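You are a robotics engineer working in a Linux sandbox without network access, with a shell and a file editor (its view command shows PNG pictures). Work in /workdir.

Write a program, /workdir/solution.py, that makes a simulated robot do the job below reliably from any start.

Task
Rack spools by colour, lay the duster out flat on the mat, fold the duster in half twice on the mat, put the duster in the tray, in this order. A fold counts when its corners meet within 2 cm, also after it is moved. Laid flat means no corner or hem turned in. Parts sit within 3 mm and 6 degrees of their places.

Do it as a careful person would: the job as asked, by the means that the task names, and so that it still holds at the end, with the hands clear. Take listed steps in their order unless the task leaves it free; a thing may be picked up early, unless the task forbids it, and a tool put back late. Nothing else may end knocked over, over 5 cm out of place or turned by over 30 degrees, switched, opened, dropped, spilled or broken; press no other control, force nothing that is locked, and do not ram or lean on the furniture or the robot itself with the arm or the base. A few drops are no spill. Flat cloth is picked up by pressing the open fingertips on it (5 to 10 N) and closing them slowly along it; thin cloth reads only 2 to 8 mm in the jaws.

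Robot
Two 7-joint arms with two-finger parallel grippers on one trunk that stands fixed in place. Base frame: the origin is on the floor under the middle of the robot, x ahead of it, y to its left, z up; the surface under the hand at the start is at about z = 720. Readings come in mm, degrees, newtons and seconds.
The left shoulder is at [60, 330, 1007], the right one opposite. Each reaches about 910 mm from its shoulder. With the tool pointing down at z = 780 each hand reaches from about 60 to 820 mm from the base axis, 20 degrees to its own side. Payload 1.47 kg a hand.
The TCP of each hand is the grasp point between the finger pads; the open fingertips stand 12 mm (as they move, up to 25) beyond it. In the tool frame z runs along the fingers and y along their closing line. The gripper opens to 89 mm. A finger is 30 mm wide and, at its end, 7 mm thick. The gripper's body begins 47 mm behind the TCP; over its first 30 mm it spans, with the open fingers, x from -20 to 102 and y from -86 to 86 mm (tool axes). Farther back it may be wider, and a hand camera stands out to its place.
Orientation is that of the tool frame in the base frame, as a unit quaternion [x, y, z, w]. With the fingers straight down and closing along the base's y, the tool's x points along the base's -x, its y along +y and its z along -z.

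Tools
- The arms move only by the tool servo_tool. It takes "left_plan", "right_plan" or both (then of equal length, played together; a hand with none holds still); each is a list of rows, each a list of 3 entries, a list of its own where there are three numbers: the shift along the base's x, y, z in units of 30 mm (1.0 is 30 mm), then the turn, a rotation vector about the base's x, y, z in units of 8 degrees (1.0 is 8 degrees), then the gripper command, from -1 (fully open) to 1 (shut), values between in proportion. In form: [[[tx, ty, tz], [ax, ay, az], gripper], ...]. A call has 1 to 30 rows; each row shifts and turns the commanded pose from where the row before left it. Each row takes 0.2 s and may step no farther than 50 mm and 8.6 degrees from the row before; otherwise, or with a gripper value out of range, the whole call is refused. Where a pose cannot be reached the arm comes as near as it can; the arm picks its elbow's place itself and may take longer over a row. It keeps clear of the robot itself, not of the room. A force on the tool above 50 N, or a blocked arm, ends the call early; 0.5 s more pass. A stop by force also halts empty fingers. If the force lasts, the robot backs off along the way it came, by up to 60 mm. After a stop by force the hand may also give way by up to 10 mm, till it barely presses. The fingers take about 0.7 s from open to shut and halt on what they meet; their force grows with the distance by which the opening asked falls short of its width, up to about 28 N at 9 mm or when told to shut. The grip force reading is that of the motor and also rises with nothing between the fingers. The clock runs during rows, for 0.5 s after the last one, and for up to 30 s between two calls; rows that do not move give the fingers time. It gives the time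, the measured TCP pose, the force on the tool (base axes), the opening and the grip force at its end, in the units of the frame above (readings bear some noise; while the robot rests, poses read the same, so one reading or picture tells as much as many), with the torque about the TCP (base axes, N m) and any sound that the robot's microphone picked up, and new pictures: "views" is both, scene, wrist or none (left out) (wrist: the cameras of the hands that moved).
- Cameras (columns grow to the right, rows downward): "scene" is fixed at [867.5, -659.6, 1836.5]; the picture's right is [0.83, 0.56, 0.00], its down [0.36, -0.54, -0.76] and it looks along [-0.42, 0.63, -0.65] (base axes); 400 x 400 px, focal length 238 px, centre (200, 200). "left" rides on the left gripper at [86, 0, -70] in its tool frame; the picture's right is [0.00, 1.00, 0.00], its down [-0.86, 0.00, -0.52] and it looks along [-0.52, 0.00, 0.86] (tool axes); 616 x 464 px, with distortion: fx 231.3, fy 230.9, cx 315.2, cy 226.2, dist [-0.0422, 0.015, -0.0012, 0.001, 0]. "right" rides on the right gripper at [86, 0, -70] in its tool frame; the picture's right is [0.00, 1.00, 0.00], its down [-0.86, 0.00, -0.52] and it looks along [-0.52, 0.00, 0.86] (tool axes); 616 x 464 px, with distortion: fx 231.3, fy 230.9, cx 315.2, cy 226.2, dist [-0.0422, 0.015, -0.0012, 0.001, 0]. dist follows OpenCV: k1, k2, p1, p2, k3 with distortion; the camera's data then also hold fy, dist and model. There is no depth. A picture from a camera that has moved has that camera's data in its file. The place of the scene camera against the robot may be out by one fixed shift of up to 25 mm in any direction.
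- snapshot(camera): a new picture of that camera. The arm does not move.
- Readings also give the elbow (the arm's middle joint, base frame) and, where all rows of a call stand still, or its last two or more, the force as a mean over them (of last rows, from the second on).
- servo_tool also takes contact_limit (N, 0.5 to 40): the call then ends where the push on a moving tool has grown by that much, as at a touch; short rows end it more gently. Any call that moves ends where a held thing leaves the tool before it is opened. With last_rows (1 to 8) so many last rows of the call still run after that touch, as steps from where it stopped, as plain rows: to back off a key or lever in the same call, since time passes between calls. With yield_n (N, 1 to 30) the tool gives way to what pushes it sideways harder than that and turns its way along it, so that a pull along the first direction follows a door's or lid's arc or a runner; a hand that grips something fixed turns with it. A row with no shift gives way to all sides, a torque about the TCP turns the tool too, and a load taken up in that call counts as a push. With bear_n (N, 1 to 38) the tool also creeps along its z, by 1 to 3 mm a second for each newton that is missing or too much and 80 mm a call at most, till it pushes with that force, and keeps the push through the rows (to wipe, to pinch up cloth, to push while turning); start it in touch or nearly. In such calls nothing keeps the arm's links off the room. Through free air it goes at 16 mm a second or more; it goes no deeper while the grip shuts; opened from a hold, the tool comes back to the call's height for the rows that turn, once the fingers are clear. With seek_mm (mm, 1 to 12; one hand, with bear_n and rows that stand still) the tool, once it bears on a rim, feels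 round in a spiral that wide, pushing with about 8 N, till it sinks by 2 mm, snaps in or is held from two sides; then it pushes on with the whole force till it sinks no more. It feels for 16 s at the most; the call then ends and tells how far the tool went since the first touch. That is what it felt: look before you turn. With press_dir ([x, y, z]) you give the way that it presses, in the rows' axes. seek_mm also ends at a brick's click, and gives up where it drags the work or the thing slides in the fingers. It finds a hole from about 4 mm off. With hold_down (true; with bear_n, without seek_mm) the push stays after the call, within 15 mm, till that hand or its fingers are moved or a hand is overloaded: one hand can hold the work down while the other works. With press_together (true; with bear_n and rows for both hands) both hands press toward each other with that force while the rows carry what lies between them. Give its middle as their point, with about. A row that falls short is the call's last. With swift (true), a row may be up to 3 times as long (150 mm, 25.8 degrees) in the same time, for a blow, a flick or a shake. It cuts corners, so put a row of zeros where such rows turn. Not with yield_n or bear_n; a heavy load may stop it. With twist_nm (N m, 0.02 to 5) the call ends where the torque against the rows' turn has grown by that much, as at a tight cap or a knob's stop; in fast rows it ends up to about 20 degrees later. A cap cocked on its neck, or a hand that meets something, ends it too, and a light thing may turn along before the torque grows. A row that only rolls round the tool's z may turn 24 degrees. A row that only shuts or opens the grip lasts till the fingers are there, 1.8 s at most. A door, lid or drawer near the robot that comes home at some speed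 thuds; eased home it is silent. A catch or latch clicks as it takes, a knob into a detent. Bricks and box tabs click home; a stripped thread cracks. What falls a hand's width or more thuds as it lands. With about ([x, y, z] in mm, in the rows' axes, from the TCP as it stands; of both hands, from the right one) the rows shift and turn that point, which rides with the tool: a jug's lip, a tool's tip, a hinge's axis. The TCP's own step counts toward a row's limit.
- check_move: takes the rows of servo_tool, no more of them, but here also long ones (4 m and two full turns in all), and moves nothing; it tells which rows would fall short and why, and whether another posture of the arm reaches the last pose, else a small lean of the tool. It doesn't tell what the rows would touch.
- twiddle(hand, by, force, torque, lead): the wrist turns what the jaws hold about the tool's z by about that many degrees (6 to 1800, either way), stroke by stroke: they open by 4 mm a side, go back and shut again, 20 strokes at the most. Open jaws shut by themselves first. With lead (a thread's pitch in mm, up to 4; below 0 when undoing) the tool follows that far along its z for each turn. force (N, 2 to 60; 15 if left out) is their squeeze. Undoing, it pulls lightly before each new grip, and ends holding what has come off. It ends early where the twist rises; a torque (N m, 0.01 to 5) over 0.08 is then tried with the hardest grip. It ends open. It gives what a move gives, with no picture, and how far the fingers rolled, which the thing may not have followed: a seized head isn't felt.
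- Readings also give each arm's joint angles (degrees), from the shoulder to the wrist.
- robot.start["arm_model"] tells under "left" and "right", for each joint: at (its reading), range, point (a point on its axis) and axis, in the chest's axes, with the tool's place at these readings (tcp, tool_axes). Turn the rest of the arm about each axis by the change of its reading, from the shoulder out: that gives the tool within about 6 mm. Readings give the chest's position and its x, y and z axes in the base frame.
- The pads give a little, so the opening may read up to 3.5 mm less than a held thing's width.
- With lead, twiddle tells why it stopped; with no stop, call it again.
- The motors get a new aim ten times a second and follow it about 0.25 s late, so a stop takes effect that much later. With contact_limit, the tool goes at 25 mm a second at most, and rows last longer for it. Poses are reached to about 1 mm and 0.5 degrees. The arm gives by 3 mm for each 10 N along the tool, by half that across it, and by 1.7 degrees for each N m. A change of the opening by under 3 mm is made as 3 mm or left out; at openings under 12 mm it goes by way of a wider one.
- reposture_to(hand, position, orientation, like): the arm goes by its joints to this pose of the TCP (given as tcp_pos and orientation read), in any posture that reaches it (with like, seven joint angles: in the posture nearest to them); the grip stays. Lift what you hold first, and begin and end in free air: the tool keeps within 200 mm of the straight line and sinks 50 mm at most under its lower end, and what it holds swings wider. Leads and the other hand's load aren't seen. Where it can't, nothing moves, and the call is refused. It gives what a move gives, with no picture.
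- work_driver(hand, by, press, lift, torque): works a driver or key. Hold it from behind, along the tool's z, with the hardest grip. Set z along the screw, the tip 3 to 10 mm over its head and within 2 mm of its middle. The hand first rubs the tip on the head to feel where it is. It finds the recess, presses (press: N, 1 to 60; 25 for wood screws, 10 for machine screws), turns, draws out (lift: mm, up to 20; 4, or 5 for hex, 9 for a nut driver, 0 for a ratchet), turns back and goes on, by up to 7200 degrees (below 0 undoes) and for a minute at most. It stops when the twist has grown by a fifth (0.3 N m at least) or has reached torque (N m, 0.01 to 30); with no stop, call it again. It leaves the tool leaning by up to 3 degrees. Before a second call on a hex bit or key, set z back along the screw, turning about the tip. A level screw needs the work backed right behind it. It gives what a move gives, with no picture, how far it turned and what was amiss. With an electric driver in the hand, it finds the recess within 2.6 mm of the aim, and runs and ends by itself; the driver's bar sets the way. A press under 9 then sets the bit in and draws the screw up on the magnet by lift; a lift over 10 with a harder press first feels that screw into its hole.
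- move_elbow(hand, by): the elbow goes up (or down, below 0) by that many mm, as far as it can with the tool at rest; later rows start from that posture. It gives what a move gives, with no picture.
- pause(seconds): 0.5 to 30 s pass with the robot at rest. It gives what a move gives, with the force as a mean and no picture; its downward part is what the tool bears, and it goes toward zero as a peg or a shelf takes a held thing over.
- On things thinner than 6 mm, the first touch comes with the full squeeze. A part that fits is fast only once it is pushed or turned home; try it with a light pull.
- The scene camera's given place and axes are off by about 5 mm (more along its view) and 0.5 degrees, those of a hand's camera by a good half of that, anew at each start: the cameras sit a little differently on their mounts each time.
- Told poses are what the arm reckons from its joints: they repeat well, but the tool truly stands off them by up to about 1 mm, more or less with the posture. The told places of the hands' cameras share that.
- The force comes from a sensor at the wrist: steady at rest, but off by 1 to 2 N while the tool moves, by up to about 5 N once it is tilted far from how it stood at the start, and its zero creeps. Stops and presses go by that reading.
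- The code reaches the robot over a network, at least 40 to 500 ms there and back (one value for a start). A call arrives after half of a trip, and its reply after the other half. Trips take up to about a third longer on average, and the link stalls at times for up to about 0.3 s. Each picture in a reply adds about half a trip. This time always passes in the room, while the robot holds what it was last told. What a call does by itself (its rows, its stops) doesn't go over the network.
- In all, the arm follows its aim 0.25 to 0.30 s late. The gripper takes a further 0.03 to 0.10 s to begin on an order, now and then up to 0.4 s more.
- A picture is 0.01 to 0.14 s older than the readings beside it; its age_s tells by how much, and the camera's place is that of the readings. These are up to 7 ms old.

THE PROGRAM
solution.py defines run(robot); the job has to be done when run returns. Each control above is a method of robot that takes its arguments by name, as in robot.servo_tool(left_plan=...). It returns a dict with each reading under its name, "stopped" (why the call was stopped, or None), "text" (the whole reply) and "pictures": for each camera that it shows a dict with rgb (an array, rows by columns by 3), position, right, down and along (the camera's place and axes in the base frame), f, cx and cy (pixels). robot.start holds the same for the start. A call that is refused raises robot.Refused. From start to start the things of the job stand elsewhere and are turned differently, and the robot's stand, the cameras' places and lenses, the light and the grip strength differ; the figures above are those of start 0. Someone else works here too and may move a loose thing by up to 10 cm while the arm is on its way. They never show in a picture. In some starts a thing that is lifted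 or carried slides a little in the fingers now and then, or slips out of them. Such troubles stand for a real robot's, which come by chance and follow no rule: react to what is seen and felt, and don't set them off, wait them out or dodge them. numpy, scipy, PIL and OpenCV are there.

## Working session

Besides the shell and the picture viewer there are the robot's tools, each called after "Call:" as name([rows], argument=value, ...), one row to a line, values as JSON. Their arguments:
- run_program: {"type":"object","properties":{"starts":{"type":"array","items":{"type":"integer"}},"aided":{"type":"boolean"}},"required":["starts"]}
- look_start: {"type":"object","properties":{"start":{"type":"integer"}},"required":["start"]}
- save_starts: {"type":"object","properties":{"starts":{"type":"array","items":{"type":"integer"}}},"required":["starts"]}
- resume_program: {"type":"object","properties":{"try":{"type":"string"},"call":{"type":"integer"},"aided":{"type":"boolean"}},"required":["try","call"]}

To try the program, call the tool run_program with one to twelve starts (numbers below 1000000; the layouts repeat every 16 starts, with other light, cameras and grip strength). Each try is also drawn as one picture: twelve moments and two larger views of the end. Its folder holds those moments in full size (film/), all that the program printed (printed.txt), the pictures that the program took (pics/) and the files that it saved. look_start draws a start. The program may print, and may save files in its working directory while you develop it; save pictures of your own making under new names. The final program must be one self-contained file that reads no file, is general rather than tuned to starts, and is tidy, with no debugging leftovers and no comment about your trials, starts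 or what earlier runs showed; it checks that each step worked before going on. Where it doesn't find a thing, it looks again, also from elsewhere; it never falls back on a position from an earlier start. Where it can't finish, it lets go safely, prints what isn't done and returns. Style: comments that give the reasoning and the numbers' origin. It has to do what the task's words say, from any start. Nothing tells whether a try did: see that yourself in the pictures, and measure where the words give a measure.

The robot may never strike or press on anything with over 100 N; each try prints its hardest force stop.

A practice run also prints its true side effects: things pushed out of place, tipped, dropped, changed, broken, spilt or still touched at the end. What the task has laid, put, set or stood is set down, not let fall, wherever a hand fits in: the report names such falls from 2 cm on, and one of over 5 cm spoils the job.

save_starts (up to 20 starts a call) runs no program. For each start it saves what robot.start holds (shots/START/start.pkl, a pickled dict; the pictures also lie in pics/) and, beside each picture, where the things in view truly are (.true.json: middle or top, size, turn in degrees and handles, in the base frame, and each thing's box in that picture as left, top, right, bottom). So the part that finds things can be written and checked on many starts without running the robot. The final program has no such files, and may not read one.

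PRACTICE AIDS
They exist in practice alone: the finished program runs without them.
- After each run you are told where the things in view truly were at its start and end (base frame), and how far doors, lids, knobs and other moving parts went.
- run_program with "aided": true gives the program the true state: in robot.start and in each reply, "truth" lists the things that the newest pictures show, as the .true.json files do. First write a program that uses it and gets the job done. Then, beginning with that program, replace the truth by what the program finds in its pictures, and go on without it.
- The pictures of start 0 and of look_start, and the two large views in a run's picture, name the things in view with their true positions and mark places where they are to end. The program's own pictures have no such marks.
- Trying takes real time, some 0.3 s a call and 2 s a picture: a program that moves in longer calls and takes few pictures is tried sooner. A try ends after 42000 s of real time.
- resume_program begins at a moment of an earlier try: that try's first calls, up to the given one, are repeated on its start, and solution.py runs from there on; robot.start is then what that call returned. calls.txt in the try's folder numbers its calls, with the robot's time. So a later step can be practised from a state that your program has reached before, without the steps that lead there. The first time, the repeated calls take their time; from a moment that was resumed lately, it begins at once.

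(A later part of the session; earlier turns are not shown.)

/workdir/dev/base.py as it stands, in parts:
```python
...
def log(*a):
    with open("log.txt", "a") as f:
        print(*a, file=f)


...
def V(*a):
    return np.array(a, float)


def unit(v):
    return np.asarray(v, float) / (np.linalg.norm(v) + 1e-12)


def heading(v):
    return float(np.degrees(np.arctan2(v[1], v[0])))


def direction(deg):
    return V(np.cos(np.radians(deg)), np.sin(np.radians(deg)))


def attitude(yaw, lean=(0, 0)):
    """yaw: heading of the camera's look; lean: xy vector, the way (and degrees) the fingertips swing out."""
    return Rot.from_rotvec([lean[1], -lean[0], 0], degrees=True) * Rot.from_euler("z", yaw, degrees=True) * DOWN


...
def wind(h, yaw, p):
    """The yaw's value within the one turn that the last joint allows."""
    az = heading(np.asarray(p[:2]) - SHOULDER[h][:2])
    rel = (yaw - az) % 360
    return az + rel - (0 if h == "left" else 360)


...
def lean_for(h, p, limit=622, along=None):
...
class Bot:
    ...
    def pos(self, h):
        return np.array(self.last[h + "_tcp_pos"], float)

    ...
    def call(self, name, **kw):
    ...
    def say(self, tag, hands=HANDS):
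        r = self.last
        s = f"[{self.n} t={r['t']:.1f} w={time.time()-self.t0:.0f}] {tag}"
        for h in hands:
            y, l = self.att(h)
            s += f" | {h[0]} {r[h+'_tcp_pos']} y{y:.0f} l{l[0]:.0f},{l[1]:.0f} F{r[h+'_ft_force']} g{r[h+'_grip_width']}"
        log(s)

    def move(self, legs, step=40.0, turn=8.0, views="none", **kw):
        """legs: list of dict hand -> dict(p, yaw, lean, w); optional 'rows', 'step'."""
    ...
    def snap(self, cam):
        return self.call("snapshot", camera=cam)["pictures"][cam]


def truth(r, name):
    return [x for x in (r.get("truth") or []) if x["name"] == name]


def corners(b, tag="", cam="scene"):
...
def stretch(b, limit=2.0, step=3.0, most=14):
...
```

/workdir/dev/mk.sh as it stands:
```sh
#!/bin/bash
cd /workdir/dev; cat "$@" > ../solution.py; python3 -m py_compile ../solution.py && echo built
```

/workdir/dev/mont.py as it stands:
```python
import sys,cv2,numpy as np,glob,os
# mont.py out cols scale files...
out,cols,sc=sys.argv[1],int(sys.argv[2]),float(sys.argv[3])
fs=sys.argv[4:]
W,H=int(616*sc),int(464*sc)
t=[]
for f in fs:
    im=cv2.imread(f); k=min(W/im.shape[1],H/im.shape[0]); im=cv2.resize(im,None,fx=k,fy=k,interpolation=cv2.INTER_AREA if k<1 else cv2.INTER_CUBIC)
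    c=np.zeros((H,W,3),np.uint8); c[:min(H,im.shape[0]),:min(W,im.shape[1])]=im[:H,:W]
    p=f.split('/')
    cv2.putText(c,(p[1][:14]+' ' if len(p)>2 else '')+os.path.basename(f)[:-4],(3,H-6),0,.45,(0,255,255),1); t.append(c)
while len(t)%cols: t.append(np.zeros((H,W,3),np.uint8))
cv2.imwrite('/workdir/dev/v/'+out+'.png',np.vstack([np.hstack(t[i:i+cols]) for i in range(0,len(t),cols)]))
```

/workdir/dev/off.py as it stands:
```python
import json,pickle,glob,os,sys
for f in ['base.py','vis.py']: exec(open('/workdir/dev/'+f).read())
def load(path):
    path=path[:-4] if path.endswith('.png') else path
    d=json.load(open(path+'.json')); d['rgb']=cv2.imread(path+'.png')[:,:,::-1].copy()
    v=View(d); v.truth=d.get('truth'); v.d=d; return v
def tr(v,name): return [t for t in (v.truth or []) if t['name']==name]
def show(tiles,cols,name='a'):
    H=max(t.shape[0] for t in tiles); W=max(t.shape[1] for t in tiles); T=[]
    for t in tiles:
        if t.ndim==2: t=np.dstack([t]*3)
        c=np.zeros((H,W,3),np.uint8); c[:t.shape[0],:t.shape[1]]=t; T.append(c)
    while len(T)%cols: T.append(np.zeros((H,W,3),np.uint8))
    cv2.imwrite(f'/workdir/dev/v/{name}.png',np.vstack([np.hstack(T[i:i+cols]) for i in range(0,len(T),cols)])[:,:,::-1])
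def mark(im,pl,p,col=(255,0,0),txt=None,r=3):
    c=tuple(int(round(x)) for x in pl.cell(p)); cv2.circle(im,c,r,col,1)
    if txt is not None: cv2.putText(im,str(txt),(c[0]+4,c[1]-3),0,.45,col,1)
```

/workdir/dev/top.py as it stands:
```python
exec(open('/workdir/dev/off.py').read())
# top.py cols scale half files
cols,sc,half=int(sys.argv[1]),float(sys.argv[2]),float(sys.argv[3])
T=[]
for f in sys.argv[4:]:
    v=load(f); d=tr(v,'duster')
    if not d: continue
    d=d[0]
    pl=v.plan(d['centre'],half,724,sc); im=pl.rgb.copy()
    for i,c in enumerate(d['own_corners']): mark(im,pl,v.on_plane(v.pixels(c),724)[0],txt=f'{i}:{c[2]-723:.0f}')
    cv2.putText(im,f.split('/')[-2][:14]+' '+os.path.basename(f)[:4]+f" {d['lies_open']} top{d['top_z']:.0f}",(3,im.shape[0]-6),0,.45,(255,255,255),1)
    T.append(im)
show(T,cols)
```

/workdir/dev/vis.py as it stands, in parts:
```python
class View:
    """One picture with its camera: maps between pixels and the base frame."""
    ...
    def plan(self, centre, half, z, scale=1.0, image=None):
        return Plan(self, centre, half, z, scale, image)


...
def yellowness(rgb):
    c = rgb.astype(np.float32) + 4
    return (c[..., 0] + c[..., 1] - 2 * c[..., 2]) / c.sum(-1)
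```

View /workdir/dev/v/a.png

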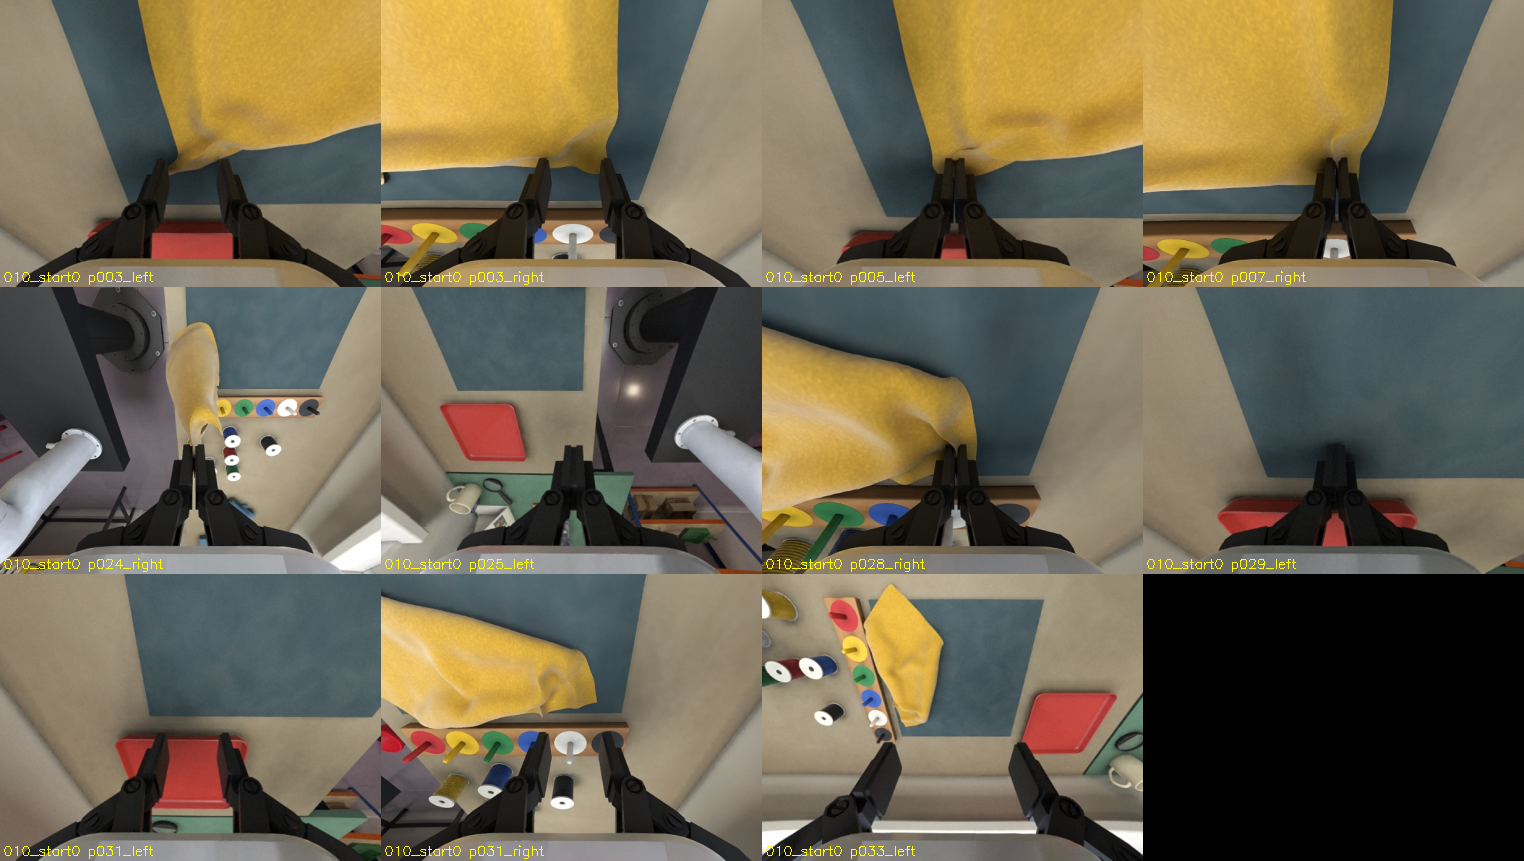

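```bash
cd /workdir
cat >> dev/base.py <<'EOF'


def tip_len(w):
    return float(np.interp(w, [0, 36, 50, 70, 84, 89], [26, 25, 23.5, 19.7, 15, 12]))


def fast(b, spec):
    return b.move([spec, {h: {} for h in spec}], step=110, turn=22, swift=True)


def tcp_for(xy, z, yaw, lean, w):
    """TCP such that the fingertips' middle is over xy and their lowest edge at z."""
    R = attitude(yaw, lean)
    ax = R.as_matrix()
    tip = ax[:, 2] * tip_len(w)
    low = abs(ax[2, 0]) * 15 + abs(ax[2, 1]) * (w / 2 + 7)
    return V(xy[0] - tip[0], xy[1] - tip[1], z + low - tip[2])


def pinch2(b, h, xy, yaw, w=42, zs=724, force=7, lean=None, tries=3, inward=None, views="none", approach=True):
    xy = np.array(xy[:2], float)
    for k in range(tries):
        yw = wind(h, yaw, xy)
        ln = lean_for(h, V(*xy, 750), 632, along=direction(yaw)) if lean is None else lean
        if k == 0 and approach:
            if b.pos(h)[2] < 830:
                b.move({h: dict(z=840)})
            fast(b, {h: dict(p=tcp_for(xy, zs + 90, yw, ln, w), yaw=yw, lean=ln, w=w)})
        else:
            b.move([{h: dict(w=w)}, {h: dict(d=V(0, 0, 25))}, {h: dict(p=tcp_for(xy, zs + 25, yw, ln, w))}])
        b.move([{h: dict(p=tcp_for(xy, zs + 18, yw, ln, w))}, {h: dict(p=tcp_for(xy, zs + 1, yw, ln, w)), "step": 9}], views=views)
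        b.move([{h: {}, "rows": 3}, {h: dict(w=0), "rows": 2}], bear_n=force, views=views)
        b.say(f"pinch w{w}", [h])
        if b.last[h + "_grip_width"] > 1.55:
            return True
        w += 5
        if inward is not None:
            xy = xy + inward * 4
    return False


def holds(b, h):
    return b.last[h + "_grip_width"] > 0.5


def shake(b, h, amp=45, n=3):
    legs = []
    for k in range(n):
        legs += [{h: dict(d=V(0, 0, -amp))}, {h: dict(d=V(0, 0, amp))}]
    b.move(legs + [{h: {}}], step=150, swift=True)
EOF
cat > dev/e9.py <<'EOF'
def one_hand_lay(b, mat):
    L = "left"
    u = direction(90)
    C = mat[:2] + V(-70, -110)
    p = b.pos(L)
    b.move([{L: dict(z=800), "step": 20}, {L: dict(p=V(*(p[:2] * .6 + mat[:2] * .4), 1050), auto=1)}, {L: dict(p=V(*(C + u * 40), 1170), yaw=90, auto=1)}], step=40); b.say("lift", [L])
    b.move([{L: dict(d=V(0, 0, 0)), "rows": 3}]); corners(b, "hang", "scene")
    legs = []
    for k in range(3):
        legs += [{L: dict(d=V(70, 0, 0))}, {L: dict(d=V(-70, 0, 0))}]
    b.move(legs + [{L: {}, "rows": 8}], step=150, swift=True); corners(b, "shaken", "scene")
    legs = [{L: dict(p=V(*(C + u * 390 * np.sin(a)), 752 + 365 * np.cos(a) * (1 - 0.25 * np.sin(2 * a))), auto=1)} for a in np.radians(np.arange(0, 91, 15))]
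    b.move(legs, step=30); b.say("down", [L])


def trailing(b, mat):
    v = View(b.snap("right"))
    cs = corners(b, "down", None)
    pl = v.plan(mat[:2] + V(0, 60), (230, 240), 724, 1.0)
    m = (cv2.GaussianBlur(yellowness(pl.rgb), (0, 0), 1) > 0.3) & (pl.rgb[..., 1] > 0.62 * pl.rgb[..., 0])
    n, lab, st, _ = cv2.connectedComponentsWithStats(m.astype(np.uint8))
    pts = pl.xy[lab == 1 + np.argmax(st[1:, 4])]
    dist = np.linalg.norm(pts - b.pos("left")[:2], axis=1)
    tip = pts[np.argmax(dist)]
    near = pts[np.linalg.norm(pts - tip, axis=1) < 50]
    inward = unit(near.mean(0) - tip)
    log(f"   tip {tip} len {dist.max():.0f} wedge {len(near) / 2500 / np.pi * 360:.0f}")
    return tip, inward, dist.max()


def run(robot):
    b = Bot(robot)
    d = truth(robot.start, "duster")[0]
    mat = np.array(truth(robot.start, "mat")[0]["top"])
    c = np.array(d["own_corners"][0])
    L, R = "left", "right"
    look = dict(p=V(mat[0] - 70, mat[1] - 130, 960), yaw=-270, auto=1, w=89)
    park = dict(p=V(mat[0] - 120, min(mat[1] - 400, -250), 980), yaw=-270, lean=(0, 0), w=89)
    fast(b, {R: park})
    pinch2(b, L, c[:2] - direction(55) * 22, 55, w=38, zs=721)
    for k in range(4):
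        one_hand_lay(b, mat)
        fast(b, {R: look})
        tip, inward, length = trailing(b, mat)
        if length > 350:
            break
        fast(b, {R: park})
        b.move([{L: dict(w=45)}, {L: dict(z=860)}])
        pinch2(b, L, tip + inward * 28, heading(-inward), inward=inward)
    pinch2(b, R, tip + inward * 28, heading(-inward), inward=inward)
    x0 = mat[0] + 170
    span = np.linalg.norm(b.pos(L)[:2] - b.pos(R)[:2]) - 30
    yc = mat[1] + 25
    b.move([{R: dict(z=800, d=V(0, 10, 0)), L: dict(z=800, d=V(0, -10, 0)), "step": 20}, {L: dict(p=V(mat[0], yc + span / 2, 990), auto=1), R: dict(p=V(mat[0], yc - span / 2, 990), yaw=-90, auto=1)}], step=30); b.say("both")
    stretch(b, 1.0, 5, 6)
    corners(b, "taut", "scene")
    yl, yr = b.pos(L)[1], b.pos(R)[1]
    x0 = mat[0] - 215
    legs = []
    for a in np.radians(np.arange(0, 91, 15)):
        x, z = x0 + 195 * np.sin(a), 753 + 200 * np.cos(a) * (1 - 0.25 * np.sin(2 * a))
        legs.append({L: dict(p=V(x, yl, z), auto=1), R: dict(p=V(x, yr, z), auto=1)})
    b.move(legs, step=30); b.say("laid")
    b.move([{L: dict(w=45), R: dict(w=45)}, {L: {}, R: {}}, {L: dict(z=900), R: dict(z=900)}], step=30)
    fast(b, {L: dict(p=V(mat[0] - 60, mat[1], 1020), yaw=wind(L, 20, mat), w=89, auto=1), R: park})
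    corners(b, "triangle", L)
EOF
dev/mk.sh base.py vis.py e9.py
```

```text
built
```

Call:
run_program(starts=[2,5,6,9,10,15], aided=true)

```text
start 2: the program ran to its end; ended at 109 s after 49 calls; force stops 1, the hardest at 74 N; side effects: none; picture: runs/011_start2/film.png
truly, at the start (base frame, mm): spool middle [562.0, -565.0, 746.0], turned 124.0 degrees; spool middle [540.0, -404.0, 746.0], turned 77.0 degrees; spool middle [751.0, -514.0, 746.0], turned 25.0 degrees; spool middle [634.0, -402.0, 746.0], turned 117.0 degrees; spool middle [551.0, -484.0, 746.0], turned 31.0 degrees; spool middle [758.0, -404.0, 746.0], turned -158.0 degrees; duster middle [507.0, 302.0, 739.0], its own corners [[547.0, 394.0, 721.0], [494.0, 308.0, 721.0], [549.0, 285.0, 727.0], [549.0, 359.0, 721.0]], 28% lying open; mat top [650.0, -75.0, 723.0], turned -90.0 degrees; duster tray top [780.0, 250.0, 724.0], turned -90.0 degrees
truly, at the end (base frame, mm): spool middle [562.0, -565.0, 746.0], turned 124.0 degrees; spool middle [540.0, -404.0, 746.0], turned 77.0 degrees; spool middle [751.0, -514.0, 746.0], turned 25.0 degrees; spool middle [634.0, -402.0, 746.0], turned 117.0 degrees; spool middle [551.0, -484.0, 746.0], turned 31.0 degrees; spool middle [758.0, -404.0, 746.0], turned -158.0 degrees; duster middle [543.0, -214.0, 742.0], its own corners [[653.0, -297.0, 740.0], [539.0, -273.0, 739.0], [599.0, -107.0, 725.0], [448.0, -254.0, 726.0]], 25% lying open; mat top [650.0, -75.0, 723.0], turned -90.0 degrees; duster tray top [780.0, 250.0, 724.0], turned -90.0 degrees; spool rack middle [655.0, -305.0, 749.0], turned -90.0 degrees

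start 5: the program ran to its end; ended at 61 s after 27 calls; force stops 0; side effects: none; picture: runs/011_start5/film.png
truly, at the start (base frame, mm): spool middle [522.0, -315.0, 746.0], turned -111.0 degrees; spool middle [424.0, -279.0, 746.0], turned -122.0 degrees; spool middle [685.0, -358.0, 746.0], turned -49.0 degrees; spool middle [543.0, -240.0, 746.0], turned 153.0 degrees; spool middle [435.0, -370.0, 746.0], turned -135.0 degrees; spool middle [701.0, -268.0, 746.0], turned 61.0 degrees; duster middle [481.0, 428.0, 734.0], its own corners [[506.0, 545.0, 721.0], [475.0, 458.0, 720.0], [448.0, 404.0, 741.0], [557.0, 490.0, 721.0]], 31% lying open; mat top [600.0, 75.0, 723.0], turned -90.0 degrees; duster tray top [730.0, 400.0, 724.0], turned -90.0 degrees; spool rack middle [605.0, -155.0, 749.0], turned -90.0 degrees
truly, at the end (base frame, mm): spool middle [522.0, -315.0, 746.0], turned -111.0 degrees; spool middle [424.0, -279.0, 746.0], turned -122.0 degrees; spool middle [685.0, -358.0, 746.0], turned -49.0 degrees; spool middle [543.0, -240.0, 746.0], turned 153.0 degrees; spool middle [435.0, -370.0, 746.0], turned -135.0 degrees; spool middle [701.0, -268.0, 746.0], turned 61.0 degrees; duster middle [561.0, 96.0, 728.0], its own corners [[554.0, 300.0, 724.0], [477.0, 74.0, 724.0], [575.0, -109.0, 733.0], [478.0, 111.0, 730.0]], 36% lying open; mat top [600.0, 75.0, 723.0], turned -90.0 degrees; duster tray top [730.0, 400.0, 724.0], turned -90.0 degrees; spool rack middle [605.0, -155.0, 749.0], turned -90.0 degrees

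start 6: the program ran to its end; ended at 61 s after 27 calls; force stops 0; side effects: none; picture: runs/011_start6/film.png
truly, at the start (base frame, mm): spool middle [538.0, -297.0, 746.0], turned 76.0 degrees; spool middle [386.0, -131.0, 746.0], turned 117.0 degrees; spool middle [701.0, -138.0, 746.0], turned -4.0 degrees; spool middle [538.0, -93.0, 746.0], turned -4.0 degrees; spool middle [434.0, -238.0, 746.0], turned 172.0 degrees; spool middle [615.0, -104.0, 746.0], turned -5.0 degrees; duster middle [411.0, 517.0, 736.0], its own corners [[448.0, 635.0, 721.0], [405.0, 545.0, 721.0], [372.0, 500.0, 722.0], [468.0, 520.0, 721.0]], 27% lying open; mat top [550.0, 225.0, 723.0], turned -90.0 degrees; duster tray top [680.0, 550.0, 724.0], turned -90.0 degrees; spool rack middle [555.0, -5.0, 749.0], turned -90.0 degrees; tray middle [680.0, 550.0, 731.0], turned -90.0 degrees
truly, at the end (base frame, mm): spool middle [538.0, -297.0, 746.0], turned 76.0 degrees; spool middle [386.0, -131.0, 746.0], turned 117.0 degrees; spool middle [701.0, -138.0, 746.0], turned -4.0 degrees; spool middle [538.0, -93.0, 746.0], turned -4.0 degrees; spool middle [434.0, -238.0, 746.0], turned 172.0 degrees; spool middle [615.0, -104.0, 746.0], turned -5.0 degrees; duster middle [513.0, 244.0, 728.0], its own corners [[517.0, 446.0, 731.0], [420.0, 222.0, 733.0], [556.0, 50.0, 729.0], [450.0, 262.0, 728.0]], 38% lying open; mat top [550.0, 225.0, 723.0], turned -90.0 degrees; duster tray top [680.0, 550.0, 724.0], turned -90.0 degrees; spool rack middle [555.0, -5.0, 749.0], turned -90.0 degrees

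start 9: the program ran to its end; ended at 185 s after 77 calls; force stops 0; side effects: none; picture: runs/011_start9/film.png
truly, at the start (base frame, mm): spool middle [570.0, -417.0, 746.0], turned -19.0 degrees; spool middle [474.0, -346.0, 746.0], turned -55.0 degrees; spool middle [717.0, -467.0, 746.0], turned -45.0 degrees; spool middle [600.0, -326.0, 746.0], turned -2.0 degrees; spool middle [454.0, -445.0, 746.0], turned 10.0 degrees; spool middle [667.0, -346.0, 746.0], turned 19.0 degrees; duster middle [468.0, 258.0, 735.0], its own corners [[476.0, 380.0, 721.0], [443.0, 270.0, 721.0], [436.0, 210.0, 731.0], [517.0, 299.0, 721.0]], 33% lying open; mat top [600.0, -25.0, 723.0], turned -90.0 degrees; duster tray top [730.0, 300.0, 724.0], turned -90.0 degrees; blue shorts middle [604.0, -798.0, 740.0], its own corners (two of the hem, then the upper outer ends) [[666.0, -874.0, 751.0], [566.0, -805.0, 721.0], [669.0, -786.0, 722.0], [642.0, -893.0, 730.0]], the middle of its top edge [714.0, -854.0, 723.0], 25% lying open; tray middle [730.0, 300.0, 731.0], turned -90.0 degrees
truly, at the end (base frame, mm): spool middle [570.0, -417.0, 746.0], turned -19.0 degrees; spool middle [474.0, -346.0, 746.0], turned -55.0 degrees; spool middle [717.0, -467.0, 746.0], turned -45.0 degrees; spool middle [600.0, -326.0, 746.0], turned -2.0 degrees; spool middle [454.0, -445.0, 746.0], turned 10.0 degrees; spool middle [667.0, -346.0, 746.0], turned 19.0 degrees; duster middle [489.0, 82.0, 738.0], its own corners [[563.0, 11.0, 724.0], [402.0, 53.0, 758.0], [530.0, 155.0, 724.0], [446.0, -10.0, 748.0]], 31% lying open; mat top [600.0, -25.0, 723.0], turned -90.0 degrees; duster tray top [730.0, 300.0, 724.0], turned -90.0 degrees; spool rack middle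 [605.0, -255.0, 749.0], turned -90.0 degrees

start 10: the program ran to its end; ended at 175 s after 72 calls; force stops 0; side effects: none; picture: runs/011_start10/film.png
truly, at the start (base frame, mm): spool middle [609.0, -655.0, 746.0], turned 136.0 degrees; spool middle [555.0, -522.0, 746.0], turned 24.0 degrees; spool middle [749.0, -522.0, 746.0], turned -54.0 degrees; spool middle [621.0, -441.0, 746.0], turned -47.0 degrees; spool middle [431.0, -492.0, 746.0], turned 68.0 degrees; spool middle [746.0, -436.0, 746.0], turned -6.0 degrees; duster middle [477.0, 170.0, 737.0], its own corners [[490.0, 282.0, 721.0], [451.0, 180.0, 721.0], [462.0, 145.0, 766.0], [538.0, 214.0, 721.0]], 27% lying open; mat top [600.0, -125.0, 723.0], turned -90.0 degrees; duster tray top [730.0, 200.0, 724.0], turned -90.0 degrees; spool rack middle [605.0, -355.0, 749.0], turned -90.0 degrees; tray middle [730.0, 200.0, 731.0], turned -90.0 degrees
truly, at the end (base frame, mm): spool middle [609.0, -655.0, 746.0], turned 136.0 degrees; spool middle [555.0, -522.0, 746.0], turned 24.0 degrees; spool middle [749.0, -522.0, 746.0], turned -54.0 degrees; spool middle [621.0, -441.0, 746.0], turned -47.0 degrees; spool middle [431.0, -492.0, 746.0], turned 68.0 degrees; spool middle [746.0, -436.0, 746.0], turned -6.0 degrees; duster middle [487.0, -72.0, 738.0], its own corners [[597.0, -150.0, 724.0], [411.0, -110.0, 726.0], [508.0, 53.0, 724.0], [467.0, -96.0, 748.0]], 27% lying open; mat top [600.0, -125.0, 723.0], turned -90.0 degrees; duster tray top [730.0, 200.0, 724.0], turned -90.0 degrees; spool rack middle [605.0, -355.0, 749.0], turned -90.0 degrees

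start 15: the program ran to its end; ended at 191 s after 76 calls; force stops 0; side effects: none; picture: runs/011_start15/film.png
truly, at the start (base frame, mm): spool middle [458.0, -488.0, 746.0], turned 79.0 degrees; spool middle [419.0, -404.0, 746.0], turned 165.0 degrees; spool middle [568.0, -450.0, 746.0], turned -171.0 degrees; spool middle [492.0, -329.0, 746.0], turned 93.0 degrees; spool middle [341.0, -398.0, 746.0], turned 22.0 degrees; spool middle [645.0, -333.0, 746.0], turned 13.0 degrees; duster middle [389.0, 299.0, 732.0], its own corners [[390.0, 417.0, 721.0], [367.0, 319.0, 721.0], [354.0, 245.0, 726.0], [460.0, 329.0, 721.0]], 36% lying open; mat top [500.0, -25.0, 723.0], turned -90.0 degrees; duster tray top [630.0, 300.0, 724.0], turned -90.0 degrees; spool rack middle [505.0, -255.0, 749.0], turned -90.0 degrees
truly, at the end (base frame, mm): spool middle [458.0, -488.0, 746.0], turned 79.0 degrees; spool middle [419.0, -404.0, 746.0], turned 165.0 degrees; spool middle [568.0, -450.0, 746.0], turned -171.0 degrees; spool middle [492.0, -329.0, 746.0], turned 93.0 degrees; spool middle [341.0, -398.0, 746.0], turned 22.0 degrees; spool middle [645.0, -333.0, 746.0], turned 13.0 degrees; duster middle [382.0, 29.0, 737.0], its own corners [[460.0, -65.0, 726.0], [373.0, -22.0, 725.0], [258.0, 16.0, 675.0], [345.0, 66.0, 724.0]], 35% lying open; mat top [500.0, -25.0, 723.0], turned -90.0 degrees; duster tray top [630.0, 300.0, 724.0], turned -90.0 degrees; spool rack middle [505.0, -255.0, 749.0], turned -90.0 degrees
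```

```bash
cd /workdir; for s in 2 5 6 9 10 15; do echo == $s; cut -c1-130 runs/011_start$s/log.txt | grep -E "C |!|pinch|tip"; done; python3 dev/top.py 3 0.9 235 $(for s in 2 5 6 9 10 15; do ls runs/011_start$s/p*_left.png | tail -1 ; done)
```

```text
== 2
[4 t=13.0 w=25] pinch w38 | l [536.5, 375.2, 746.0] y55 l0,-0 F[-0.5, 0.1, 6.8] g2.6
   C hang [[584, -129, 1148], [481, -164, 939], [649, -189, 885], [588, -156, 1146]] top 1157.0 open 0.15
   ! 8 left hand out of reach, approached as far as the arm can: row 1 (row 1: the arm is stretched; short by 15.0 mm and 0.0 degr
   C shaken [[639, -129, 1147], [518, -151, 948], [683, -175, 880], [642, -155, 1145]] top 1156.0 open 0.16
   C down [[580, 226, 740], [481, 56, 731], [673, -12, 724], [580, 202, 727]] top 763.0 open 0.36
   tip [604. -19.] len 225 wedge 144
[17 t=39.1 w=96] pinch w42 | l [601.9, 8.8, 748.7] y274 l0,-0 F[-1.3, -0.2, 5.8] g0.0
[20 t=44.6 w=111] pinch w47 | l [601.7, 11.2, 749.1] y274 l0,-0 F[-2.2, -0.3, 6.1] g0.6
[23 t=50.2 w=126] pinch w52 | l [601.2, 16.3, 749.0] y274 l0,0 F[-2.0, 0.2, 6.1] g1.3
   ! 24 stopped in row 30 (left hand): the held thing left the tool; the commanded pose is now the measured one
   C hang [[588, -228, 726], [732, -85, 743], [532, -106, 724], [635, -161, 724]] top 794.0 open 0.29
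   ! 27 left hand out of reach, approached as far as the arm can: row 1 (row 1: the arm is stretched; short by 15.0 mm and 0.0 deg
   C shaken [[588, -228, 726], [732, -85, 743], [532, -106, 724], [635, -161, 724]] top 794.0 open 0.29
   C down [[588, -228, 726], [732, -85, 743], [532, -106, 724], [635, -161, 724]] top 794.0 open 0.29
   tip [ 588. -222.] len 427 wedge 94
[34 t=76.5 w=164] pinch w42 | r [589.8, -193.7, 748.0] y-91 l-0,-0 F[-0.9, -0.7, 5.7] g0.0
[37 t=86.9 w=192] pinch w47 | r [590.8, -189.4, 748.4] y-91 l0,0 F[-0.2, -0.6, 6.5] g2.6
   C taut [[651, -302, 976], [711, -226, 733], [576, -95, 724], [599, -246, 780]] top 984.0 open 0.18
   ! 46 stops so far: 1, the hardest at 74 N stopped in row 20 (right hand): the force on the tool passed its limit at 74 N (the r
   ! 47 stops so far: 1, the hardest at 74 N
   ! 48 stops so far: 1, the hardest at 74 N
   C triangle [[653, -297, 740], [539, -273, 739], [599, -107, 725], [448, -254, 726]] top 779.0 open 0.25
== 5
[4 t=13.5 w=25] pinch w38 | l [494.5, 527.3, 746.1] y55 l0,0 F[-0.4, 0.2, 6.7] g2.5
   C hang [[529, 27, 1151], [557, -1, 910], [451, -56, 822], [538, 7, 914]] top 1152.0 open 0.13
   ! 8 left hand out of reach, approached as far as the arm can: row 1 (row 1: the arm is stretched; short by 16.0 mm and 0.0 degr
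   C shaken [[585, 28, 1150], [609, 12, 909], [532, -53, 815], [590, 14, 915]] top 1151.0 open 0.11
   C down [[529, 379, 738], [531, 146, 723], [507, -16, 724], [530, 187, 724]] top 748.0 open 0.43
   tip [509.  -9.] len 365 wedge 86
[15 t=40.6 w=116] pinch w42 | r [515.6, 19.5, 748.9] y-105 l0,0 F[-0.9, 1.0, 6.0] g4.0
   C taut [[600, 306, 977], [603, 76, 806], [601, -118, 973], [600, 113, 792]] top 978.0 open 0.12
   C triangle [[554, 300, 724], [477, 74, 724], [575, -109, 733], [478, 111, 730]] top 742.0 open 0.36
== 6
[4 t=15.4 w=26] pinch w38 | l [436.6, 618.2, 745.8] y55 l-0,0 F[-0.4, -0.2, 7.1] g2.0
   C hang [[480, 176, 1153], [414, 124, 902], [472, 58, 855], [433, 148, 934]] top 1154.0 open 0.11
   C shaken [[479, 176, 1153], [426, 118, 897], [548, 53, 824], [447, 138, 930]] top 1154.0 open 0.12
   C down [[480, 527, 739], [457, 312, 724], [538, 141, 753], [459, 348, 724]] top 753.0 open 0.41
   tip [527. 150.] len 358 wedge 100
[15 t=40.5 w=104] pinch w42 | r [518.0, 178.0, 749.6] y-71 l0,-0 F[-0.9, -0.3, 6.2] g2.0
   C taut [[551, 452, 977], [543, 221, 811], [547, 30, 943], [564, 263, 802]] top 977.0 open 0.12
   C triangle [[517, 446, 731], [420, 222, 733], [556, 50, 729], [450, 262, 728]] top 744.0 open 0.38
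== 9
[4 t=13.0 w=24] pinch w38 | l [465.4, 362.0, 746.1] y55 l0,-0 F[-0.1, 0.3, 7.8] g1.9
   C hang [[532, -76, 1149], [524, -94, 918], [592, -184, 848], [497, -101, 939]] top 1161.0 open 0.12
   ! 8 left hand out of reach, approached as far as the arm can: row 1 (row 1: the arm is stretched; short by 21.0 mm and 0.0 degr
   C shaken [[580, -76, 1149], [558, -101, 918], [614, -186, 845], [530, -109, 941]] top 1160.0 open 0.12
   C down [[529, 276, 738], [517, 116, 724], [589, -86, 743], [512, 105, 723]] top 765.0 open 0.42
   tip [587. -74.] len 334 wedge 95
[17 t=44.9 w=113] pinch w42 | l [581.3, -47.0, 749.8] y291 l1,0 F[3.0, 0.2, 6.9] g1.9
   C hang [[514, -51, 816], [555, -128, 935], [519, -62, 1143], [526, -168, 893]] top 1148.0 open 0.1
   ! 22 left hand out of reach, approached as far as the arm can: row 1 (row 1: the arm is stretched; short by 8.0 mm and 0.0 degr
   C shaken [[579, -59, 812], [616, -129, 934], [580, -62, 1142], [584, -173, 893]] top 1147.0 open 0.1
   C down [[521, 6, 729], [541, 46, 739], [545, 284, 734], [515, 10, 739]] top 756.0 open 0.27
   tip [549.  -6.] len 262 wedge 113
[31 t=79.8 w=200] pinch w42 | l [551.1, 21.6, 751.5] y270 l0,-1 F[0.8, 0.3, 7.1] g3.7
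   C hang [[500, -25, 1037], [574, -144, 882], [495, -184, 915], [548, -84, 1122]] top 1156.0 open 0.12
   ! 36 left hand out of reach, approached as far as the arm can: row 1 (row 1: the arm is stretched; short by 14.0 mm and 0.0 deg
   C shaken [[558, -26, 1036], [601, -141, 878], [524, -179, 920], [605, -84, 1122]] top 1155.0 open 0.12
   C down [[551, 261, 721], [577, 25, 729], [456, 18, 727], [577, 271, 741]] top 770.0 open 0.29
   tip [518.  57.] len 199 wedge 65
[45 t=114.5 w=308] pinch w42 | l [511.3, 84.1, 753.3] y288 l0,0 F[-0.1, 1.6, 7.0] g5.9
   C hang [[569, -166, 884], [534, -91, 992], [572, -54, 1114], [520, -161, 984]] top 1158.0 open 0.14
   ! 50 left hand out of reach, approached as far as the arm can: row 1 (row 1: the arm is stretched; short by 17.0 mm and 0.0 deg
   C shaken [[602, -165, 883], [586, -93, 992], [626, -53, 1113], [562, -163, 984]] top 1158.0 open 0.13
   C down [[585, 0, 724], [509, 251, 724], [572, 301, 721], [506, 110, 726]] top 771.0 open 0.29
   tip [589.   6.] len 255 wedge 75
[59 t=151.6 w=453] pinch w42 | l [582.6, 32.3, 749.6] y282 l0,-0 F[-2.8, 0.0, 6.7] g3.7
   ! 60 right hand out of reach, approached as far as the arm can: row 7 (row 7: the arm would meet the other arm; short by 18.0 m
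   ! 61 right hand out of reach, approached as far as the arm can: row 1 (row 1: the arm would meet the other arm; short by 31.0 m
[62 t=158.5 w=475] pinch w42 | r [556.3, -84.8, 862.1] y-128 l-0,-0 F[-0.1, 0.0, 0.2] g0.0
   ! 63 right hand out of reach, approached as far as the arm can: row 3 (row 3: the arm would meet the other arm; short by 32.0 m
   ! 64 right hand out of reach, approached as far as the arm can: row 1 (row 1: the arm would meet the other arm; short by 33.0 m
   ! 65 right hand out of reach, approached as far as the arm can: row 3 (row 3: the arm would meet the robot's body; short by 0.0
[65 t=163.9 w=493] pinch w47 | r [556.6, -82.8, 877.0] y-128 l-0,-0 F[-0.5, 0.1, 0.5] g46.8
   ! 66 left hand out of reach, approached as far as the arm can: row 1 (row 1: the arm would meet the other arm; short by 7.0 mm 
   C taut [[595, 22, 734], [508, 251, 723], [566, 325, 721], [507, 110, 727]] top 765.0 open 0.29
   C triangle [[563, 11, 724], [402, 53, 758], [530, 155, 724], [446, -10, 748]] top 785.0 open 0.31
== 10
[4 t=16.1 w=38] pinch w38 | l [478.8, 263.0, 745.6] y55 l0,-0 F[0.1, 0.0, 7.6] g2.0
   C hang [[533, -180, 1147], [503, -222, 912], [545, -168, 804], [558, -237, 927]] top 1159.0 open 0.12
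   ! 8 left hand out of reach, approached as far as the arm can: row 1 (row 1: the arm is stretched; short by 11.0 mm and 0.0 degr
   C shaken [[593, -179, 1145], [557, -229, 910], [612, -169, 802], [625, -232, 925]] top 1157.0 open 0.12
   C down [[530, 176, 739], [502, -63, 724], [549, -154, 724], [553, -61, 724]] top 769.0 open 0.34
   tip [ 551. -151.] len 307 wedge 85
[17 t=46.8 w=125] pinch w42 | l [550.3, -123.5, 749.0] y273 l0,-0 F[-1.0, -0.1, 7.4] g2.4
   C hang [[501, -286, 887], [534, -231, 907], [512, -191, 1101], [491, -240, 1063]] top 1173.0 open 0.15
   ! 22 left hand out of reach, approached as far as the arm can: row 1 (row 1: the arm is stretched; short by 6.0 mm and 0.0 degr
   C shaken [[547, -274, 880], [576, -234, 906], [576, -198, 1096], [543, -246, 1066]] top 1166.0 open 0.14
   C down [[517, -140, 726], [541, -51, 744], [536, 124, 721], [488, 18, 748]] top 773.0 open 0.26
   tip [ 526. -137.] len 292 wedge 50
[31 t=80.4 w=209] pinch w42 | l [548.1, -116.8, 749.0] y222 l0,0 F[-2.4, 3.4, 7.9] g2.8
   C hang [[535, -182, 1148], [488, -269, 957], [536, -247, 837], [553, -183, 941]] top 1168.0 open 0.11
   ! 35 left hand out of reach, approached as far as the arm can: row 1 (row 1: the arm is stretched; short by 11.0 mm and 0.0 deg
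   C shaken [[594, -181, 1147], [530, -272, 963], [568, -249, 837], [591, -185, 938]] top 1168.0 open 0.11
   C down [[530, 175, 742], [511, 38, 723], [560, -167, 729], [543, 1, 730]] top 757.0 open 0.28
   tip [ 554. -155.] len 312 wedge 67
[44 t=112.5 w=282] pinch w42 | l [548.2, -128.5, 749.1] y289 l1,0 F[1.3, 1.3, 6.9] g4.0
   C hang [[585, -236, 849], [532, -209, 946], [531, -168, 1147], [514, -187, 984]] top 1165.0 open 0.11
   C shaken [[585, -243, 843], [550, -206, 948], [532, -168, 1146], [508, -180, 976]] top 1161.0 open 0.11
   C down [[565, -152, 724], [514, 6, 723], [530, 186, 745], [493, -17, 731]] top 763.0 open 0.29
   tip [ 561. -150.] len 306 wedge 41
[58 t=148.2 w=385] pinch w42 | l [545.9, -128.7, 751.6] y310 l1,0 F[1.7, 0.6, 8.3] g9.2
   ! 59 right hand out of reach, approached as far as the arm can: row 8 (row 8: the arm would meet the other arm; short by 23.0 m
   ! 60 right hand out of reach, approached as far as the arm can: row 1 (row 1: the arm would meet the other arm; short by 34.0 m
[61 t=154.8 w=414] pinch w42 | r [521.9, -257.6, 871.6] y-122 l0,-0 F[-0.1, 0.1, -0.1] g0.0
   ! 62 right hand out of reach, approached as far as the arm can: row 3 (row 3: the arm would meet the other arm; short by 33.0 m
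   ! 63 right hand out of reach, approached as far as the arm can: row 1 (row 1: the arm would meet the other arm; short by 37.0 m
   ! 64 right hand out of reach, approached as far as the arm can: row 1 (row 1: the arm would meet the robot's body; short by 0.0
[64 t=158.3 w=429] pinch w47 | r [522.1, -255.6, 892.5] y-122 l0,-0 F[-0.1, 0.3, -0.1] g47.2
   ! 65 left hand out of reach, approached as far as the arm can: row 1 (row 1: the arm would meet the other arm; short by 10.0 mm
   C taut [[572, -145, 728], [514, 6, 723], [509, 177, 752], [494, -17, 731]] top 759.0 open 0.29
   C triangle [[597, -150, 724], [411, -110, 726], [508, 53, 724], [467, -96, 748]] top 773.0 open 0.27
== 15
[4 t=14.3 w=24] pinch w38 | l [379.0, 399.3, 746.1] y55 l0,-0 F[-0.7, -0.8, 8.0] g2.3
   C hang [[431, -73, 1149], [390, -153, 909], [441, -98, 798], [462, -128, 923]] top 1155.0 open 0.13
   ! 8 left hand out of reach, approached as far as the arm can: row 1 (row 1: the arm is stretched; short by 12.0 mm and 0.0 degr
   C shaken [[489, -73, 1149], [440, -143, 910], [483, -93, 797], [514, -122, 921]] top 1155.0 open 0.13
   C down [[429, 278, 736], [395, 48, 724], [437, -66, 724], [462, 21, 734]] top 758.0 open 0.33
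   tip [464. -74.] len 331 wedge 80
[17 t=46.5 w=117] pinch w42 | l [459.9, -47.0, 750.4] y280 l0,-0 F[-0.6, 0.1, 7.0] g2.3
   C hang [[473, -114, 813], [395, -98, 899], [439, -53, 1110], [414, -83, 944]] top 1155.0 open 0.13
   ! 22 left hand out of reach, approached as far as the arm can: row 1 (row 1: the arm is stretched; short by 6.0 mm and 0.0 degr
   C shaken [[519, -123, 811], [441, -95, 903], [503, -53, 1110], [459, -89, 945]] top 1156.0 open 0.13
   C down [[479, -43, 724], [385, 90, 724], [453, 252, 721], [412, 129, 724]] top 756.0 open 0.47
   tip [498. -47.] len 310 wedge 106
[31 t=82.3 w=198] pinch w42 | l [496.1, -20.1, 749.3] y276 l0,-0 F[0.0, -0.1, 5.5] g2.9
   C hang [[425, -36, 1147], [465, -76, 949], [451, -117, 840], [444, -125, 929]] top 1163.0 open 0.12
   ! 36 left hand out of reach, approached as far as the arm can: row 3 (row 3: the arm is stretched; short by 5.0 mm and 0.0 degr
   C shaken [[489, -36, 1147], [521, -87, 942], [461, -125, 841], [475, -125, 929]] top 1163.0 open 0.12
   C down [[424, 312, 740], [448, 155, 723], [438, -39, 724], [452, 73, 728]] top 754.0 open 0.36
   tip [446. -43.] len 299 wedge 97
[45 t=118.6 w=285] pinch w42 | l [452.8, -16.8, 749.7] y261 l0,-0 F[0.6, 0.1, 6.1] g3.2
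   C hang [[474, -100, 806], [389, -77, 866], [486, -99, 1099], [406, -51, 956]] top 1146.0 open 0.12
   ! 50 left hand out of reach, approached as far as the arm can: row 3 (row 3: the arm is stretched; short by 4.0 mm and 0.0 degr
   C shaken [[518, -64, 810], [482, -96, 862], [558, -75, 1108], [477, -101, 947]] top 1146.0 open 0.11
   C down [[428, -24, 739], [376, 11, 724], [440, 253, 721], [432, 93, 725]] top 761.0 open 0.41
   tip [458. -34.] len 291 wedge 119
[59 t=157.2 w=387] pinch w42 | l [454.0, -6.7, 750.1] y284 l1,0 F[1.0, 0.8, 8.7] g2.3
   ! 60 right hand out of reach, approached as far as the arm can: row 7 (row 7: the arm would meet the other arm; short by 20.0 m
   ! 61 right hand out of reach, approached as far as the arm can: row 1 (row 1: the arm would meet the other arm; short by 37.0 m
[62 t=164.3 w=419] pinch w42 | r [432.2, -116.2, 863.2] y-128 l0,-0 F[0.2, 0.2, -0.1] g0.0
   ! 63 right hand out of reach, approached as far as the arm can: row 3 (row 3: the arm would meet the other arm; short by 33.0 m
   ! 64 right hand out of reach, approached as far as the arm can: row 1 (row 1: the arm would meet the other arm; short by 32.0 m
[65 t=169.7 w=444] pinch w47 | r [432.2, -115.5, 871.6] y-128 l0,-0 F[0.5, 0.3, 0.2] g0.0
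   ! 66 right hand out of reach, approached as far as the arm can: row 3 (row 3: the arm would meet the other arm; short by 34.0 m
   ! 67 right hand out of reach, approached as far as the arm can: row 1 (row 1: the arm would meet the other arm; short by 35.0 m
[68 t=174.6 w=466] pinch w52 | r [432.2, -116.4, 886.7] y-128 l0,-0 F[0.1, 0.4, -0.2] g0.0
   ! 69 left hand out of reach, approached as far as the arm can: row 1 (row 1: the arm would meet the other arm; short by 9.0 mm 
   C taut [[428, -40, 726], [375, 14, 728], [429, 255, 721], [432, 93, 724]] top 760.0 open 0.4
   C triangle [[460, -65, 726], [373, -22, 725], [258, 16, 675], [345, 66, 724]] top 768.0 open 0.35
```

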